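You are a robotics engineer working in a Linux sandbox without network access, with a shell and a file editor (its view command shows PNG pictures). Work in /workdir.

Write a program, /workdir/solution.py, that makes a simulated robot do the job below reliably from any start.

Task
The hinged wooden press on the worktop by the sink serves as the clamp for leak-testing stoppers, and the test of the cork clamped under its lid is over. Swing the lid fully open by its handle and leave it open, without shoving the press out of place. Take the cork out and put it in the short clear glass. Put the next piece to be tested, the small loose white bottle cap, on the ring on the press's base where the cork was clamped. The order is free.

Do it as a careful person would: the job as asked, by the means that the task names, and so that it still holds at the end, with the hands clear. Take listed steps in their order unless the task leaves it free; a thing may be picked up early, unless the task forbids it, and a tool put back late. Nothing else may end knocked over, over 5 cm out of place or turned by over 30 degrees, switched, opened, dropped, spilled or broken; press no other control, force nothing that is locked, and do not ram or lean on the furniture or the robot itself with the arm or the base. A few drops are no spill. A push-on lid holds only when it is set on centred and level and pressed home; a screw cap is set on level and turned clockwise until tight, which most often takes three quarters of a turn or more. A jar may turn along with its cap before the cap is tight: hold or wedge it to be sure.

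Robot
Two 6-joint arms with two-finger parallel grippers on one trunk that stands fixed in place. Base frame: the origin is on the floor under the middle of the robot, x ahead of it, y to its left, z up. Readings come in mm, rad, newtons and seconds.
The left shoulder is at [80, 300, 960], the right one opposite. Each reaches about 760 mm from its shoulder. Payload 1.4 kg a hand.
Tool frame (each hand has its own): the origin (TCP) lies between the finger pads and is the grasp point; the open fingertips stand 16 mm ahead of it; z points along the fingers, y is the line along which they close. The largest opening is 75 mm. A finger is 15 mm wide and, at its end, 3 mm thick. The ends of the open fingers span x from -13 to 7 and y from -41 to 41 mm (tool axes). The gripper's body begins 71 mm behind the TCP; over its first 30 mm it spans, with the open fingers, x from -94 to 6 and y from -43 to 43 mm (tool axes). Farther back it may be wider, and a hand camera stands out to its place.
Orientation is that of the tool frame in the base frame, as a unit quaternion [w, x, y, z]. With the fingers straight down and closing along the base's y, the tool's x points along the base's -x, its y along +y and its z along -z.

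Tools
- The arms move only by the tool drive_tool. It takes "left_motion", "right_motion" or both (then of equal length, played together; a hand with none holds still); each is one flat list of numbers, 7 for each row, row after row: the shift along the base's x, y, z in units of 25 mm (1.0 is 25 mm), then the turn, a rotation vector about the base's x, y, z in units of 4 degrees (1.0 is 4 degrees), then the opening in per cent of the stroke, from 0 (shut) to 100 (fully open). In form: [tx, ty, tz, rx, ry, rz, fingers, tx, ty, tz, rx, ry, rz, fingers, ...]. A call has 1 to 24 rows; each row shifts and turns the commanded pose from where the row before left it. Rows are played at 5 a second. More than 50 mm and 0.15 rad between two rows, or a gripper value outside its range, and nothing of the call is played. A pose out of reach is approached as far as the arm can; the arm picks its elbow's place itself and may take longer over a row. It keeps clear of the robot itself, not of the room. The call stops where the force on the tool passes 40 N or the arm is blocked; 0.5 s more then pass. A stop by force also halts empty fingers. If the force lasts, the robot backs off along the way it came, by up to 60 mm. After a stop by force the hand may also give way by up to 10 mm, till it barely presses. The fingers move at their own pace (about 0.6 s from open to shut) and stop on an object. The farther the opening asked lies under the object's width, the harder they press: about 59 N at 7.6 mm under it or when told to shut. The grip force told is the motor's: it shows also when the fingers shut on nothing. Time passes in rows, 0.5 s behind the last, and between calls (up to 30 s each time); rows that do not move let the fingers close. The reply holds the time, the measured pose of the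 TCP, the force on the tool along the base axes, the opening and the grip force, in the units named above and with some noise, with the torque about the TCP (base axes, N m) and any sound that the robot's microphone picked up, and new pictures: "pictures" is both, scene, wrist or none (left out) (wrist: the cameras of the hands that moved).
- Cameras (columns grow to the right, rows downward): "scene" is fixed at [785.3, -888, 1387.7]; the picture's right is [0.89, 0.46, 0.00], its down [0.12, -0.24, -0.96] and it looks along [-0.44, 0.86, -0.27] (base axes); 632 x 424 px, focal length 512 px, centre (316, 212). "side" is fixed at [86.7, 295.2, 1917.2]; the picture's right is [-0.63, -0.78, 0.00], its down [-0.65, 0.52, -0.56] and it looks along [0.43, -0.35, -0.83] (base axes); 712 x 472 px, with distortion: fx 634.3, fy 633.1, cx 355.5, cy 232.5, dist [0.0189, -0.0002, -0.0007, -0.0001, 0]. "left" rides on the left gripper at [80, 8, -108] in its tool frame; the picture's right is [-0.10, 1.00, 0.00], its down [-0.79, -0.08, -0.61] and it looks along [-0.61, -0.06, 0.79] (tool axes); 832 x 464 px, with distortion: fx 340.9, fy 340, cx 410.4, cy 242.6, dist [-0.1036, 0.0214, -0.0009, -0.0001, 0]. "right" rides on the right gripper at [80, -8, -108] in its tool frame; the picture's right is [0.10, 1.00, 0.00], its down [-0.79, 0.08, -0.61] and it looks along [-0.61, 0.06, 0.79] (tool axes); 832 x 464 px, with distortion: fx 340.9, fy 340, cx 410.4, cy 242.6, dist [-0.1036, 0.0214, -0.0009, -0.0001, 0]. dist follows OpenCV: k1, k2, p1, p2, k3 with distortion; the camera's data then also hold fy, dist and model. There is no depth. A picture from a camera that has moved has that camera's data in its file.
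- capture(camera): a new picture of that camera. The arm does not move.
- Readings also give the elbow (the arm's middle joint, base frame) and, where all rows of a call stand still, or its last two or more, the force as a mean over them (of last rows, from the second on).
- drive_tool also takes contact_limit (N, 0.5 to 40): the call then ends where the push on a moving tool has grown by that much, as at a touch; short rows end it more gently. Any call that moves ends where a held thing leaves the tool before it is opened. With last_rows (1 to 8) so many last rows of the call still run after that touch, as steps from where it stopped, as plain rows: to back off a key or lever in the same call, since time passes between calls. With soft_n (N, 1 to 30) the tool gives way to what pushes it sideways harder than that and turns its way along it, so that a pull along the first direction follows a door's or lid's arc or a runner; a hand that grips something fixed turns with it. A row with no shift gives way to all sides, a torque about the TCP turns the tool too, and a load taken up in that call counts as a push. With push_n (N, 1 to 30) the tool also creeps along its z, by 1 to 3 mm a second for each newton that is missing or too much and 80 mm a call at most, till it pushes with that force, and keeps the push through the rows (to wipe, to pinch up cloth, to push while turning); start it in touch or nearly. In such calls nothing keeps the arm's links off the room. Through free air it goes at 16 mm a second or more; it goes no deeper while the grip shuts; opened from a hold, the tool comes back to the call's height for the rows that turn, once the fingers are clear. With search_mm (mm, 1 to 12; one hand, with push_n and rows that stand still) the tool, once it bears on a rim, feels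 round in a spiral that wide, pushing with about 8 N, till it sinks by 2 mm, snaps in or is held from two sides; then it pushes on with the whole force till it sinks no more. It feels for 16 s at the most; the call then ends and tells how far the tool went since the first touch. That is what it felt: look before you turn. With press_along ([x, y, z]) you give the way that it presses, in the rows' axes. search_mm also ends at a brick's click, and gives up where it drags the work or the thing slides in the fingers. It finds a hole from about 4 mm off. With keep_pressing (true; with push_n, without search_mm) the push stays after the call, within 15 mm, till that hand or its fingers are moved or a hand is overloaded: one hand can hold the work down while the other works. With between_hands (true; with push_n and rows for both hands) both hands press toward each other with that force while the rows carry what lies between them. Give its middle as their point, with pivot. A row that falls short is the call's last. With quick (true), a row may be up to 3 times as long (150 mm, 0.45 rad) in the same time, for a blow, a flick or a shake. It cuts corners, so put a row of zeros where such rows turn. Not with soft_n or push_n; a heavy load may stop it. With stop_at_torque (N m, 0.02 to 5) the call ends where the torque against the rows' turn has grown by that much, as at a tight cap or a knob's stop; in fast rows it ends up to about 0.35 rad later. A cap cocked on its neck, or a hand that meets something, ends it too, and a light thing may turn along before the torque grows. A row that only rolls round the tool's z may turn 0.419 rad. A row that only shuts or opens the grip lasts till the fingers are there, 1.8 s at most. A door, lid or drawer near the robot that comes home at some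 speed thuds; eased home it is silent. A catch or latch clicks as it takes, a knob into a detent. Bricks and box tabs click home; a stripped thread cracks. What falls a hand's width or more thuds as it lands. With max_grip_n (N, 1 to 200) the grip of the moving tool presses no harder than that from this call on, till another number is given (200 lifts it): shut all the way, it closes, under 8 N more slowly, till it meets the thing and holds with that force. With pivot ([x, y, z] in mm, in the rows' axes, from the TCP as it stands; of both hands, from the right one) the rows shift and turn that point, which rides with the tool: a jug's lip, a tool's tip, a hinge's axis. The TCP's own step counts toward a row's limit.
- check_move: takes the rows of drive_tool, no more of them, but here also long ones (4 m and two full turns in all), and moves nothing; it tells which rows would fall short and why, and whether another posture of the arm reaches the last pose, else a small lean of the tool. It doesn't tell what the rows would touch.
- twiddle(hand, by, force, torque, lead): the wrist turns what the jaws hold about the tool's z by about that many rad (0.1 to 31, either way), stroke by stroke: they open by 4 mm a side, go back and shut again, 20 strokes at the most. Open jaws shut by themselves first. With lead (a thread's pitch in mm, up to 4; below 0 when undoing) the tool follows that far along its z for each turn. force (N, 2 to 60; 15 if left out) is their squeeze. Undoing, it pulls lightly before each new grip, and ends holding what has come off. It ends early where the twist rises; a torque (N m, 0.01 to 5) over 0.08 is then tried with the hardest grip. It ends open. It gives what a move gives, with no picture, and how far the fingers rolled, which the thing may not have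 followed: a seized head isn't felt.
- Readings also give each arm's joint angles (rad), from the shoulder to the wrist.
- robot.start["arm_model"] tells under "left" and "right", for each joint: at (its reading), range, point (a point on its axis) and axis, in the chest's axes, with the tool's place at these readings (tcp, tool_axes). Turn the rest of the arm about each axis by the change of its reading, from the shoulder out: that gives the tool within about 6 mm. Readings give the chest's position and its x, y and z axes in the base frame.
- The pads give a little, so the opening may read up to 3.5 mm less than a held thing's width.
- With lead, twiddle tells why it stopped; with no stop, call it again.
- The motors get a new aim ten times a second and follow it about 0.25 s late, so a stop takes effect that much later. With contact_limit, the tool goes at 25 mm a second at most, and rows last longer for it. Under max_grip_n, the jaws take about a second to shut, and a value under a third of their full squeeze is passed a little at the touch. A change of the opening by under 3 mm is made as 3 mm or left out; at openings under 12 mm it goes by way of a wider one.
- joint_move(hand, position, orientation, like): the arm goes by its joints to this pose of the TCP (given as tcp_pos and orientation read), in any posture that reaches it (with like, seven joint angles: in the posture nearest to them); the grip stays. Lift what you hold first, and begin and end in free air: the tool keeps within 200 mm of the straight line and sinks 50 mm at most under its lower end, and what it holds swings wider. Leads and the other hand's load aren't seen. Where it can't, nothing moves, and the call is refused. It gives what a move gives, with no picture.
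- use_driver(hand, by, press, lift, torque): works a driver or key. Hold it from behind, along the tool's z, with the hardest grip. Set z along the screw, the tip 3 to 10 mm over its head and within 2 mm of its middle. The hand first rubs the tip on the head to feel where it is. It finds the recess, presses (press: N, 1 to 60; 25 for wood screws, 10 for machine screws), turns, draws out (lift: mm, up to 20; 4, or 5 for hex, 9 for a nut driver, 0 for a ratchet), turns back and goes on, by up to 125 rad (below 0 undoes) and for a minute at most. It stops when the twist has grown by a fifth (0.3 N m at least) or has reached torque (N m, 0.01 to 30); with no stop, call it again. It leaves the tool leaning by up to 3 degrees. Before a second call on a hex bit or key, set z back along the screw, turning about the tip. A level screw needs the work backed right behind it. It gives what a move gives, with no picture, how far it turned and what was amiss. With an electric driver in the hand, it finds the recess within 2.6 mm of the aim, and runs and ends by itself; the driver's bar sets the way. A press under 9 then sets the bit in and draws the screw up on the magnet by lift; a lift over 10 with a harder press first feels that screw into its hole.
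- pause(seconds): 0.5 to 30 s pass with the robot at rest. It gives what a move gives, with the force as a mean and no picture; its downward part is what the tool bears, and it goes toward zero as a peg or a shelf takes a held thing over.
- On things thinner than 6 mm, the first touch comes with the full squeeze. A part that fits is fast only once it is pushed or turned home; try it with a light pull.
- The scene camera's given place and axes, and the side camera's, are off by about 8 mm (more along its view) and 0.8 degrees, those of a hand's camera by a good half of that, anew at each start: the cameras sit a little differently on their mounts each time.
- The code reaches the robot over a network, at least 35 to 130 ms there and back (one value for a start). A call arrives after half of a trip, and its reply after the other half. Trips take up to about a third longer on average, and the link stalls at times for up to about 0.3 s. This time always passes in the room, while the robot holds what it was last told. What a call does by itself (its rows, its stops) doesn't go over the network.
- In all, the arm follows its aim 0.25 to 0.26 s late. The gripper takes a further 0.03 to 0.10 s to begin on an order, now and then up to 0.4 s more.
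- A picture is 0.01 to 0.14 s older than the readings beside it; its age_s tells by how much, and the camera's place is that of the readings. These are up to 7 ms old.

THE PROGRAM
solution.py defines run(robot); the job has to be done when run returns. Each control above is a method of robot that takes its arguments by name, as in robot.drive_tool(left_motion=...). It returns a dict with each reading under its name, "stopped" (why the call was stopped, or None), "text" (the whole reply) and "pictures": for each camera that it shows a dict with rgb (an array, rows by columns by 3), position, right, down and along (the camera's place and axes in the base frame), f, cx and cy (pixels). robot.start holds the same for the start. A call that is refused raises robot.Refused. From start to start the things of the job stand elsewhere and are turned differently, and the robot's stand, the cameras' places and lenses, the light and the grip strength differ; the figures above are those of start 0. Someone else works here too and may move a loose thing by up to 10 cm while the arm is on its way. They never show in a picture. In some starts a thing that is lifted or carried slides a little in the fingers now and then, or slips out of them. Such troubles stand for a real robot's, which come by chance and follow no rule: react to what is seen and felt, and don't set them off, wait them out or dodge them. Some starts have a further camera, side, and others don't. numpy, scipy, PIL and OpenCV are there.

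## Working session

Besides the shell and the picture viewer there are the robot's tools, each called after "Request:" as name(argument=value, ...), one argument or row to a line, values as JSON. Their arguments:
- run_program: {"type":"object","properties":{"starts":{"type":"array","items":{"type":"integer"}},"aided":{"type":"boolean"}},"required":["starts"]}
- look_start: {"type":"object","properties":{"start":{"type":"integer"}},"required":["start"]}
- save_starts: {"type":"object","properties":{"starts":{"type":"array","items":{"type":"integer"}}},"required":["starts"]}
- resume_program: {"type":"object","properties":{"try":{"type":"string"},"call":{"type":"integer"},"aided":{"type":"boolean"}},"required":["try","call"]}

Start 0 reads:
time_s: 0.0
left_tcp_pos: [305.5, 298.4, 1033.2]
left_orientation: [0.001, 0.004, 1.0, -0.002]
left_ft_force: [-0.2, -1.3, 0.0]
left_ft_torque: [-0.03, -0.03, 0.02]
left_opening: 75.0
left_grip_force: 0.1
left_joint angles: [0.005, 0.084, 0.0, 1.525, 1.531, 1.567, -0.003]
left_elbow: [102.0, 299.8, 1223.1]
right_tcp_pos: [235.4, -460.4, 1034.6]
right_orientation: [-0.002, 0.003, 1.0, 0.002]
right_ft_force: [-0.1, 0.9, 0.5]
right_ft_torque: [-0.03, -0.01, -0.01]
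right_opening: 75.0
right_grip_force: 0.1
right_joint angles: [-0.632, 0.024, 0.0, 1.585, 1.539, 1.571, -0.625]
right_elbow: [81.0, -316.1, 1224.0]
chest position: [0.1, -0.0, 960.2]
chest axes: [[1.0, 0.0, 0.0], [0.0, 1.0, 0.0], [0.0, 0.0, 1.0]]
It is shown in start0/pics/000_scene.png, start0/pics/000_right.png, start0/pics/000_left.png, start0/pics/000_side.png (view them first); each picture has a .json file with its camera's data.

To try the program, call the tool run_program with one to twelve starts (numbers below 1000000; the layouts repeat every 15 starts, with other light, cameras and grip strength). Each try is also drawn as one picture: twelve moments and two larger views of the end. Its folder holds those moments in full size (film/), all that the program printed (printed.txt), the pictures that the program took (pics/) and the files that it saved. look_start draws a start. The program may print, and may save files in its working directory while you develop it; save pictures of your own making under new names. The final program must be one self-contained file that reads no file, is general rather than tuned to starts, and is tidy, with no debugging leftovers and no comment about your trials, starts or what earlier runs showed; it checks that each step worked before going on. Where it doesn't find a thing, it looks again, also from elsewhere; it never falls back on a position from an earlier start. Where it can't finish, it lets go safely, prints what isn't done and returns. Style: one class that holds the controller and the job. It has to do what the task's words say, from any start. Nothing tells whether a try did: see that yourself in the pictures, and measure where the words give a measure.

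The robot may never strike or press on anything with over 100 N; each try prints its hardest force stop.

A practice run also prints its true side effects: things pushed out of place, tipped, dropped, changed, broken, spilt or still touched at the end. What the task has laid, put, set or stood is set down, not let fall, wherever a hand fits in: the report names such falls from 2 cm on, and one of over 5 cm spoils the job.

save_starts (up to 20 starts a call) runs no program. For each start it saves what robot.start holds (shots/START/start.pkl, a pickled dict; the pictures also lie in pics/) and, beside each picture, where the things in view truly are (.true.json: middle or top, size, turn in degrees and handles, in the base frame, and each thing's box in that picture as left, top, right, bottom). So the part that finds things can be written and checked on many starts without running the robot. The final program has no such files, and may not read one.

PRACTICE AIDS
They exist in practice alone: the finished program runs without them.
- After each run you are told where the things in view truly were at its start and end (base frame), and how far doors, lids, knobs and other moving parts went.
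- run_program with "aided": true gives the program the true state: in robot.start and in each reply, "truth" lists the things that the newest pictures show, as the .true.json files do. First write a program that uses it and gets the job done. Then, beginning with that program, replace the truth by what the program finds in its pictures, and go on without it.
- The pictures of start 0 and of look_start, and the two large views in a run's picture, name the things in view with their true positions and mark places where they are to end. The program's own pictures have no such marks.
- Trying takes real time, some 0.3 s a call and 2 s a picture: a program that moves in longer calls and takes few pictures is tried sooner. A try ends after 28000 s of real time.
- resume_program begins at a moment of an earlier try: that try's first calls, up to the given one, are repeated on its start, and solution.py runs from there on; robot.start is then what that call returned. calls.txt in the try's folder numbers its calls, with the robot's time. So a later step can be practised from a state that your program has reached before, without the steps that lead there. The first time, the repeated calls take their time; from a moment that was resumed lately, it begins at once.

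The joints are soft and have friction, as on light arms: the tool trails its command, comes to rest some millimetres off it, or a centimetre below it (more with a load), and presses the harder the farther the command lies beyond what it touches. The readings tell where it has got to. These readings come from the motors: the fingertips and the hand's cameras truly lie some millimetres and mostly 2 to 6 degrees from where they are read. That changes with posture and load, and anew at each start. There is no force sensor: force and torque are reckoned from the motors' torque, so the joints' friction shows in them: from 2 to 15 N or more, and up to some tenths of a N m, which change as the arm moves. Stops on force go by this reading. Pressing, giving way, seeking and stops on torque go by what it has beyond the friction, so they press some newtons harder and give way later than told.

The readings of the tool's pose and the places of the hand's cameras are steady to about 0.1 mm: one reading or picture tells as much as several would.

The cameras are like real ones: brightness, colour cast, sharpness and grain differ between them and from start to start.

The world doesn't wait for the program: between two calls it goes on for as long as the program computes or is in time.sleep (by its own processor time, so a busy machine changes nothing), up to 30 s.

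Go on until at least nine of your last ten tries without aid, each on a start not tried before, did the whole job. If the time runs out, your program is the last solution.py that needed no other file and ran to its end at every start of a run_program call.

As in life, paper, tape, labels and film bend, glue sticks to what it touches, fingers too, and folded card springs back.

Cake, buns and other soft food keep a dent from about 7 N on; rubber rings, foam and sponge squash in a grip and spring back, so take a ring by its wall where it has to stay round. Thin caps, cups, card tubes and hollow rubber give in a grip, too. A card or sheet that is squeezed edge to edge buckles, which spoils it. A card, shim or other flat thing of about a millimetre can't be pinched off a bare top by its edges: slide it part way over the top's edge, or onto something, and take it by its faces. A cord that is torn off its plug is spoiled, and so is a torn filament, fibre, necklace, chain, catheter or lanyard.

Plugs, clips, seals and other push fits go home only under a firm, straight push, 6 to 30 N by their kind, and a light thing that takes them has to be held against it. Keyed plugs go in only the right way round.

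```bash
cd /workdir; ls -laR . | head -50; cat start0/pics/*.json; nproc; free -g; python3 -c "import numpy, scipy, cv2, PIL; print(numpy.__version__, scipy.__version__, cv2.__version__, PIL.__version__)"; pip list 2>/dev/null
```

```text
.:
total 16
drwxr-xr-x  4 agent agent 4096 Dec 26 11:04 .
drwxr-xr-x 22 root  root  4096 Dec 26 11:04 ..
drwxr-xr-x  2 agent agent 4096 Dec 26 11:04 pics
drwxr-xr-x  3 agent agent 4096 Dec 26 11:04 start0

./pics:
total 8
drwxr-xr-x 2 agent agent 4096 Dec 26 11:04 .
drwxr-xr-x 4 agent agent 4096 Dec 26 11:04 ..

./start0:
total 12
drwxr-xr-x 3 agent agent 4096 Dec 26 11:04 .
drwxr-xr-x 4 agent agent 4096 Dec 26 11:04 ..
drwxr-xr-x 2 agent agent 4096 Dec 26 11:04 pics

./start0/pics:
total 1804
drwxr-xr-x 2 agent agent   4096 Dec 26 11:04 .
drwxr-xr-x 3 agent agent   4096 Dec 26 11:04 ..
-rw-r--r-- 1 agent agent    278 Jan  1  1970 000_left.json
-rw-r--r-- 1 agent agent 424851 Jan  1  1970 000_left.png
-rw-r--r-- 1 agent agent    274 Jan  1  1970 000_right.json
-rw-r--r-- 1 agent agent 463653 Jan  1  1970 000_right.png
-rw-r--r-- 1 agent agent    196 Jan  1  1970 000_scene.json
-rw-r--r-- 1 agent agent 425836 Jan  1  1970 000_scene.png
-rw-r--r-- 1 agent agent    276 Jan  1  1970 000_side.json
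-rw-r--r-- 1 agent agent 502710 Jan  1  1970 000_side.png
{"position": [225.4, 307.6, 1140.6], "right": [0.1068, 0.9942, -0.0034], "down": [0.7855, -0.0823, 0.6134], "along": [0.6096, -0.0683, -0.7898], "f": 340.9, "cx": 410.4, "cy": 242.6, "fy": 340.0, "dist": [-0.1036, 0.0214, -0.0009, -0.0001, 0], "model": "radial", "age_s": 0.036}{"position": [156.1, -467.9, 1142.5], "right": [-0.0908, 0.9958, 0.0034], "down": [0.7908, 0.07, 0.608], "along": [0.6053, 0.0579, -0.7939], "f": 340.9, "cx": 410.4, "cy": 242.6, "fy": 340.0, "dist": [-0.1036, 0.0214, -0.0009, -0.0001, 0], "model": "radial", "age_s": 0.026}{"position": [785.3, -888.0, 1387.7], "right": [0.8893, 0.4573, 0.0], "down": [0.1223, -0.2379, -0.9636], "along": [-0.4406, 0.8569, -0.2675], "f": 511.7, "cx": 316.0, "cy": 212.0, "age_s": 0.041}{"position": [86.7, 295.2, 1917.2], "right": [-0.6278, -0.7784, 0.0], "down": [-0.6467, 0.5215, -0.5567], "along": [0.4333, -0.3495, -0.8307], "f": 634.3, "cx": 355.5, "cy": 232.5, "fy": 633.1, "dist": [0.0189, -0.0002, -0.0007, -0.0001, 0], "model": "radial", "age_s": 0.023}2
               total        used        free      shared  buff/cache   available
Mem:               3           0           3           0           0           3
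Swap:              0           0           0
2.3.5 1.16.1 4.12.0 12.3.0
```

View /workdir/start0/pics/000_scene.png

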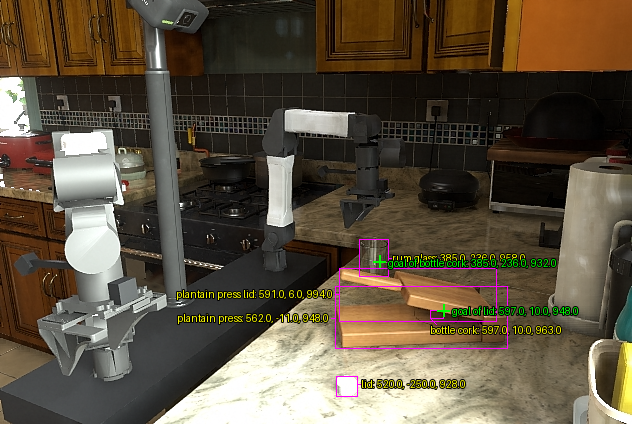

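View /workdir/start0/pics/000_right.png

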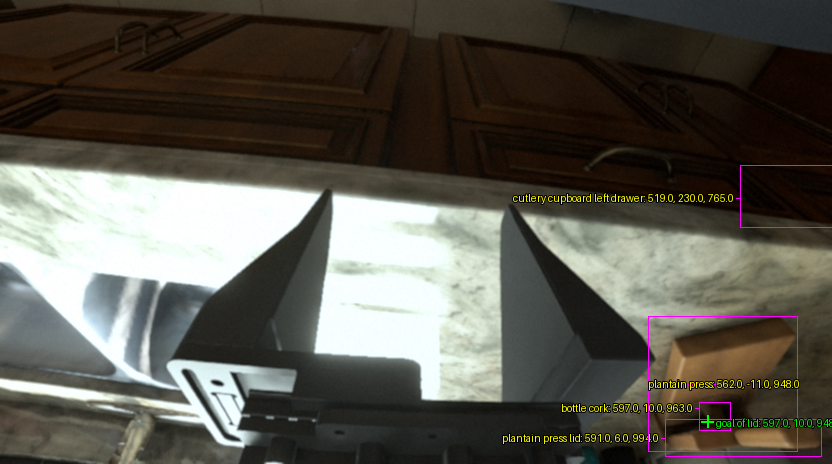

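View /workdir/start0/pics/000_left.png

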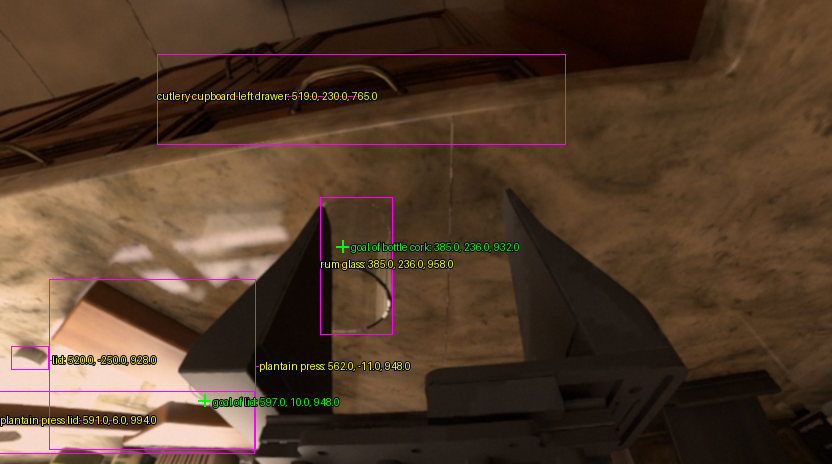

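View /workdir/start0/pics/000_side.png

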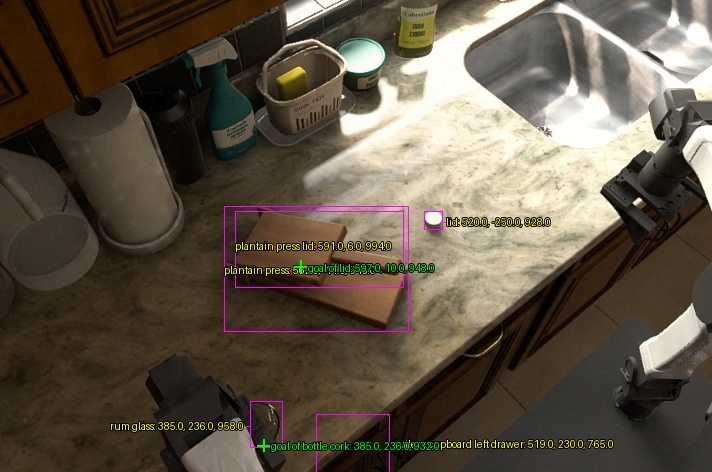

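Request:
save_starts(
  starts=[0,1,2,3,4,5,6,7,8,9,10,11,12,13,14,15,16,17,18,19],
)

```text
shots/0: start.pkl, pics/000_scene.true.json, pics/000_right.true.json, pics/000_left.true.json, pics/000_side.true.json
shots/1: start.pkl, pics/000_scene.true.json, pics/000_right.true.json, pics/000_left.true.json, pics/000_side.true.json
shots/2: start.pkl, pics/000_scene.true.json, pics/000_right.true.json, pics/000_left.true.json, pics/000_side.true.json
shots/3: start.pkl, pics/000_scene.true.json, pics/000_right.true.json, pics/000_left.true.json, pics/000_side.true.json
shots/4: start.pkl, pics/000_scene.true.json, pics/000_right.true.json, pics/000_left.true.json, pics/000_side.true.json
shots/5: start.pkl, pics/000_scene.true.json, pics/000_right.true.json, pics/000_left.true.json, pics/000_side.true.json
shots/6: start.pkl, pics/000_scene.true.json, pics/000_right.true.json, pics/000_left.true.json, pics/000_side.true.json
shots/7: start.pkl, pics/000_scene.true.json, pics/000_right.true.json, pics/000_left.true.json, pics/000_side.true.json
shots/8: start.pkl, pics/000_scene.true.json, pics/000_right.true.json, pics/000_left.true.json, pics/000_side.true.json
shots/9: start.pkl, pics/000_scene.true.json, pics/000_right.true.json, pics/000_left.true.json, pics/000_side.true.json
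shots/10: start.pkl, pics/000_scene.true.json, pics/000_right.true.json, pics/000_left.true.json, pics/000_side.true.json
shots/11: start.pkl, pics/000_scene.true.json, pics/000_right.true.json, pics/000_left.true.json, pics/000_side.true.json
shots/12: start.pkl, pics/000_scene.true.json, pics/000_right.true.json, pics/000_left.true.json, pics/000_side.true.json
shots/13: start.pkl, pics/000_scene.true.json, pics/000_right.true.json, pics/000_left.true.json, pics/000_side.true.json
shots/14: start.pkl, pics/000_scene.true.json, pics/000_right.true.json, pics/000_left.true.json, pics/000_side.true.json
shots/15: start.pkl, pics/000_scene.true.json, pics/000_right.true.json, pics/000_left.true.json, pics/000_side.true.json
shots/16: start.pkl, pics/000_scene.true.json, pics/000_right.true.json, pics/000_left.true.json, pics/000_side.true.json
shots/17: start.pkl, pics/000_scene.true.json, pics/000_right.true.json, pics/000_left.true.json, pics/000_side.true.json
shots/18: start.pkl, pics/000_scene.true.json, pics/000_right.true.json, pics/000_left.true.json, pics/000_side.true.json
shots/19: start.pkl, pics/000_scene.true.json, pics/000_right.true.json, pics/000_left.true.json, pics/000_side.true.json
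```

```bash
cd /workdir; ls -R shots/0; for f in shots/0/pics/*.true.json; do echo $f; cat $f; echo; done; python3 -c "
import pickle, numpy as np
s=pickle.load(open('shots/0/start.pkl','rb'))
for k,v in s.items():
    if k=='pictures':
        for c,p in v.items(): print(c,{a:(b.shape if a=='rgb' else b) for a,b in p.items()})
    else: print(k,repr(v))
"
```

```text
shots/0:
pics
start.pkl

shots/0/pics:
000_left.json
000_left.png
000_left.true.json
000_right.json
000_right.png
000_right.true.json
000_scene.json
000_scene.png
000_scene.true.json
000_side.json
000_side.png
000_side.true.json
shots/0/pics/000_left.true.json
{"time_s": 0.0, "things": [{"name": "plantain press lid", "centre": [591.0, 6.0, 994.0], "handles": [[469.0, -64.0, 1032.0]], "moves": "turns", "axis": [-0.5, 0.87, 0.0], "pivot": [677.0, 56.0, 956.0], "now": 14.5, "shut_open": [0.0, 112.0], "box": [-26, 391, 254, 453]}, {"name": "bottle cork", "centre": [597.0, 10.0, 963.0], "size": [24.0, 24.0, 30.0], "yaw": -90.0, "tilt": 0, "foot_top_z": [948.0, 978.0]}, {"name": "rum glass", "centre": [385.0, 236.0, 958.0], "size": [72.0, 70.0, 75.0], "yaw": -137.0, "tilt": 0, "foot_top_z": [920.0, 995.0], "box": [320, 197, 392, 334]}, {"name": "lid", "centre": [520.0, -250.0, 928.0], "size": [32.0, 32.0, 16.0], "yaw": -90.0, "tilt": 0, "foot_top_z": [920.0, 936.0], "box": [11, 346, 48, 369]}, {"name": "ring on the plantain press", "top": [597.0, 10.0, 948.0], "size": [70.0, 70.0], "yaw": 120.0}, {"name": "cutlery cupboard left drawer", "centre": [519.0, 230.0, 765.0], "handles": [[295.0, 230.0, 784.0]], "moves": "slides", "axis": [-1.0, 0.0, 0.0], "now": 0.0, "shut_open": [0.0, 420.0], "box": [157, 54, 565, 144]}, {"name": "plantain press", "centre": [562.0, -11.0, 948.0], "size": [138.0, 298.0, 56.0], "yaw":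 -60.0, "tilt": 0, "foot_top_z": [920.0, 976.0], "box": [49, 279, 255, 449]}]}
shots/0/pics/000_right.true.json
{"time_s": 0.0, "things": [{"name": "plantain press lid", "centre": [591.0, 6.0, 994.0], "handles": [[469.0, -64.0, 1032.0]], "moves": "turns", "axis": [-0.5, 0.87, 0.0], "pivot": [677.0, 56.0, 956.0], "now": 14.5, "shut_open": [0.0, 112.0], "box": [665, 419, 821, 456]}, {"name": "bottle cork", "centre": [597.0, 10.0, 963.0], "size": [24.0, 24.0, 30.0], "yaw": -90.0, "tilt": 0, "foot_top_z": [948.0, 978.0], "box": [699, 402, 730, 430]}, {"name": "rum glass", "centre": [385.0, 236.0, 958.0], "size": [72.0, 70.0, 75.0], "yaw": -137.0, "tilt": 0, "foot_top_z": [920.0, 995.0]}, {"name": "lid", "centre": [520.0, -250.0, 928.0], "size": [32.0, 32.0, 16.0], "yaw": -90.0, "tilt": 0, "foot_top_z": [920.0, 936.0]}, {"name": "ring on the plantain press", "top": [597.0, 10.0, 948.0], "size": [70.0, 70.0], "yaw": 120.0}, {"name": "cutlery cupboard left drawer", "centre": [519.0, 230.0, 765.0], "handles": [[295.0, 230.0, 784.0]], "moves": "slides", "axis": [-1.0, 0.0, 0.0], "now": 0.0, "shut_open": [0.0, 420.0], "box": [740, 165, 851, 227]}, {"name": "plantain press", "centre": [562.0, -11.0, 948.0], "size": [138.0, 298.0, 56.0], "yaw": -60.0, "tilt": 0, "foot_top_z": [920.0, 976.0], "box": [648, 316, 797, 451]}]}
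shots/0/pics/000_scene.true.json
{"time_s": 0.0, "things": [{"name": "plantain press lid", "centre": [591.0, 6.0, 994.0], "handles": [[469.0, -64.0, 1032.0]], "moves": "turns", "axis": [-0.5, 0.87, 0.0], "pivot": [677.0, 56.0, 956.0], "now": 14.5, "shut_open": [0.0, 112.0], "box": [339, 268, 496, 321]}, {"name": "bottle cork", "centre": [597.0, 10.0, 963.0], "size": [24.0, 24.0, 30.0], "yaw": -90.0, "tilt": 0, "foot_top_z": [948.0, 978.0], "box": [430, 310, 443, 318]}, {"name": "rum glass", "centre": [385.0, 236.0, 958.0], "size": [72.0, 70.0, 75.0], "yaw": -137.0, "tilt": 0, "foot_top_z": [920.0, 995.0], "box": [359, 239, 388, 276]}, {"name": "lid", "centre": [520.0, -250.0, 928.0], "size": [32.0, 32.0, 16.0], "yaw": -90.0, "tilt": 0, "foot_top_z": [920.0, 936.0], "box": [336, 376, 357, 396]}, {"name": "ring on the plantain press", "top": [597.0, 10.0, 948.0], "size": [70.0, 70.0], "yaw": 120.0}, {"name": "cutlery cupboard left drawer", "centre": [519.0, 230.0, 765.0], "handles": [[295.0, 230.0, 784.0]], "moves": "slides", "axis": [-1.0, 0.0, 0.0], "now": 0.0, "shut_open": [0.0, 420.0]}, {"name": "plantain press", "centre": [562.0, -11.0, 948.0], "size": [138.0, 298.0, 56.0], "yaw": -60.0, "tilt": 0, "foot_top_z": [920.0, 976.0], "box": [335, 286, 507, 348]}]}
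shots/0/pics/000_side.true.json
{"time_s": 0.0, "things": [{"name": "plantain press lid", "centre": [591.0, 6.0, 994.0], "handles": [[469.0, -64.0, 1032.0]], "moves": "turns", "axis": [-0.5, 0.87, 0.0], "pivot": [677.0, 56.0, 956.0], "now": 14.5, "shut_open": [0.0, 112.0], "box": [235, 211, 403, 287]}, {"name": "bottle cork", "centre": [597.0, 10.0, 963.0], "size": [24.0, 24.0, 30.0], "yaw": -90.0, "tilt": 0, "foot_top_z": [948.0, 978.0]}, {"name": "rum glass", "centre": [385.0, 236.0, 958.0], "size": [72.0, 70.0, 75.0], "yaw": -137.0, "tilt": 0, "foot_top_z": [920.0, 995.0], "box": [250, 401, 282, 447]}, {"name": "lid", "centre": [520.0, -250.0, 928.0], "size": [32.0, 32.0, 16.0], "yaw": -90.0, "tilt": 0, "foot_top_z": [920.0, 936.0], "box": [424, 211, 442, 229]}, {"name": "ring on the plantain press", "top": [597.0, 10.0, 948.0], "size": [70.0, 70.0], "yaw": 120.0}, {"name": "cutlery cupboard left drawer", "centre": [519.0, 230.0, 765.0], "handles": [[295.0, 230.0, 784.0]], "moves": "slides", "axis": [-1.0, 0.0, 0.0], "now": 0.0, "shut_open": [0.0, 420.0], "box": [316, 414, 389, 473]}, {"name": "plantain press", "centre": [562.0, -11.0, 948.0], "size": [138.0, 298.0, 56.0], "yaw": -60.0, "tilt": 0, "foot_top_z": [920.0, 976.0], "box": [224, 206, 408, 331]}]}
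stopped None
text 'time_s: 0.0\nleft_tcp_pos: [305.5, 298.4, 1033.2]\nleft_orientation: [0.001, 0.004, 1.0, -0.002]\nleft_ft_force: [-0.2, -1.3, 0.0]\nleft_ft_torque: [-0.03, -0.03, 0.02]\nleft_opening: 75.0\nleft_grip_force: 0.1\nleft_joint angles: [0.005, 0.084, 0.0, 1.525, 1.531, 1.567, -0.003]\nleft_elbow: [102.0, 299.8, 1223.1]\nright_tcp_pos: [235.4, -460.4, 1034.6]\nright_orientation: [-0.002, 0.003, 1.0, 0.002]\nright_ft_force: [-0.1, 0.9, 0.5]\nright_ft_torque: [-0.03, -0.01, -0.01]\nright_opening: 75.0\nright_grip_force: 0.1\nright_joint angles: [-0.632, 0.024, 0.0, 1.585, 1.539, 1.571, -0.625]\nright_elbow: [81.0, -316.1, 1224.0]\nchest position: [0.1, -0.0, 960.2]\nchest axes: [[1.0, 0.0, 0.0], [0.0, 1.0, 0.0], [0.0, 0.0, 1.0]]'
time_s 0.0
left_tcp_pos [305.5, 298.4, 1033.2]
left_orientation [0.001, 0.004, 1.0, -0.002]
left_ft_force [-0.2, -1.3, 0.0]
left_ft_torque [-0.03, -0.03, 0.02]
left_opening 75.0
left_grip_force 0.1
left_joint angles [0.005, 0.084, 0.0, 1.525, 1.531, 1.567, -0.003]
left_elbow [102.0, 299.8, 1223.1]
right_tcp_pos [235.4, -460.4, 1034.6]
right_orientation [-0.002, 0.003, 1.0, 0.002]
right_ft_force [-0.1, 0.9, 0.5]
right_ft_torque [-0.03, -0.01, -0.01]
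right_opening 75.0
right_grip_force 0.1
right_joint angles [-0.632, 0.024, 0.0, 1.585, 1.539, 1.571, -0.625]
right_elbow [81.0, -316.1, 1224.0]
chest position [0.1, -0.0, 960.2]
chest axes [[1.0, 0.0, 0.0], [0.0, 1.0, 0.0], [0.0, 0.0, 1.0]]
scene {'position': array([ 785.3, -888. , 1387.7]), 'right': array([0.8893, 0.4573, 0.    ]), 'down': array([ 0.1223, -0.2379, -0.9636]), 'along': array([-0.4406,  0.8569, -0.2675]), 'f': 511.7, 'cx': 316.0, 'cy': 212.0, 'age_s': 0.041, 'rgb': (424, 632, 3)}
right {'position': array([ 156.1, -467.9, 1142.5]), 'right': array([-0.0908,  0.9958,  0.0034]), 'down': array([0.7908, 0.07  , 0.608 ]), 'along': array([ 0.6053,  0.0579, -0.7939]), 'f': 340.9, 'cx': 410.4, 'cy': 242.6, 'fy': 340.0, 'dist': array([-1.036e-01,  2.140e-02, -9.000e-04, -1.000e-04,  0.000e+00]), 'model': 'radial', 'age_s': 0.026, 'rgb': (464, 832, 3)}
left {'position': array([ 225.4,  307.6, 1140.6]), 'right': array([ 0.1068,  0.9942, -0.0034]), 'down': array([ 0.7855, -0.0823,  0.6134]), 'along': array([ 0.6096, -0.0683, -0.7898]), 'f': 340.9, 'cx': 410.4, 'cy': 242.6, 'fy': 340.0, 'dist': array([-1.036e-01,  2.140e-02, -9.000e-04, -1.000e-04,  0.000e+00]), 'model': 'radial', 'age_s': 0.036, 'rgb': (464, 832, 3)}
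side {'position': array([  86.7,  295.2, 1917.2]), 'right': array([-0.6278, -0.7784,  0.    ]), 'down': array([-0.6467,  0.5215, -0.5567]), 'along': array([ 0.4333, -0.3495, -0.8307]), 'f': 634.3, 'cx': 355.5, 'cy': 232.5, 'fy': 633.1, 'dist': array([ 0.0189, -0.0002, -0.0007, -0.0001,  0.    ]), 'model': 'radial', 'age_s': 0.023, 'rgb': (472, 712, 3)}
arm_model {'left': {'at': [0.00524, 0.0836, 0.0, 1.52577, 1.53065, 1.568, -0.00367], 'range': [[-2.58309, 3.01942], [-1.53589, 2.05949], [0.0, 0.0], [0.03491, 3.05433], [-1.53589, 1.53589], [0.03491, 3.10669], [-2.05949, 2.05949]], 'point': [[60.0, 300.0, -40.9], [80.0, 299.9, 0.0], [80.0, 299.9, 0.0], [102.0, 299.8, 263.1], [349.2, 298.4, 313.6], [388.8, 298.3, 239.6], [349.3, 298.4, 204.3]], 'axis': [[0.0, 0.0, -1.0], [0.0053, 1.0, 0.0], [0.0, 0.0, 0.0], [0.0053, 1.0, 0.0], [0.0053, 1.0, 0.0], [1.0, -0.0053, 0.0015], [-0.0015, 0.0029, 1.0]], 'slides': [False, False, False, False, False, False, False], 'tcp': [305.5, 298.4, 73.2], 'tool_axes': [[-1.0, 0.0089, -0.0015], [0.0089, 1.0, -0.0029], [0.0015, -0.0029, -1.0]]}, 'right': {'at': [-0.63146, 0.02409, 0.0, 1.58406, 1.54008, 1.57097, -0.625], 'range': [[-2.58309, 3.01942], [-1.53589, 2.05949], [0.0, 0.0], [0.03491, 3.05433], [-1.53589, 1.53589], [0.03491, 3.10669], [-2.05949, 2.05949]], 'point': [[60.0, -300.0, -40.9], [76.2, -311.8, 0.0], [76.2, -311.8, 0.0], [81.3, -315.6, 263.9], [280.7, -461.4, 314.7], [312.2, -484.4, 240.5], [280.1, -461.0, 205.4]], 'axis': [[0.0, 0.0, 1.0], [0.5903, 0.8072, 0.0], [0.0, 0.0, 0.0], [0.5903, 0.8072, 0.0], [0.5903, 0.8072, 0.0], [-0.8072, 0.5903, 0.0066], [-0.0055, 0.0037, -1.0]], 'slides': [False, False, False, False, False, False, False], 'tcp': [235.4, -460.2, 74.7], 'tool_axes': [[-1.0, 0.0064, 0.0055], [0.0064, 1.0, 0.0037], [-0.0055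, 0.0037, -1.0]]}}
```

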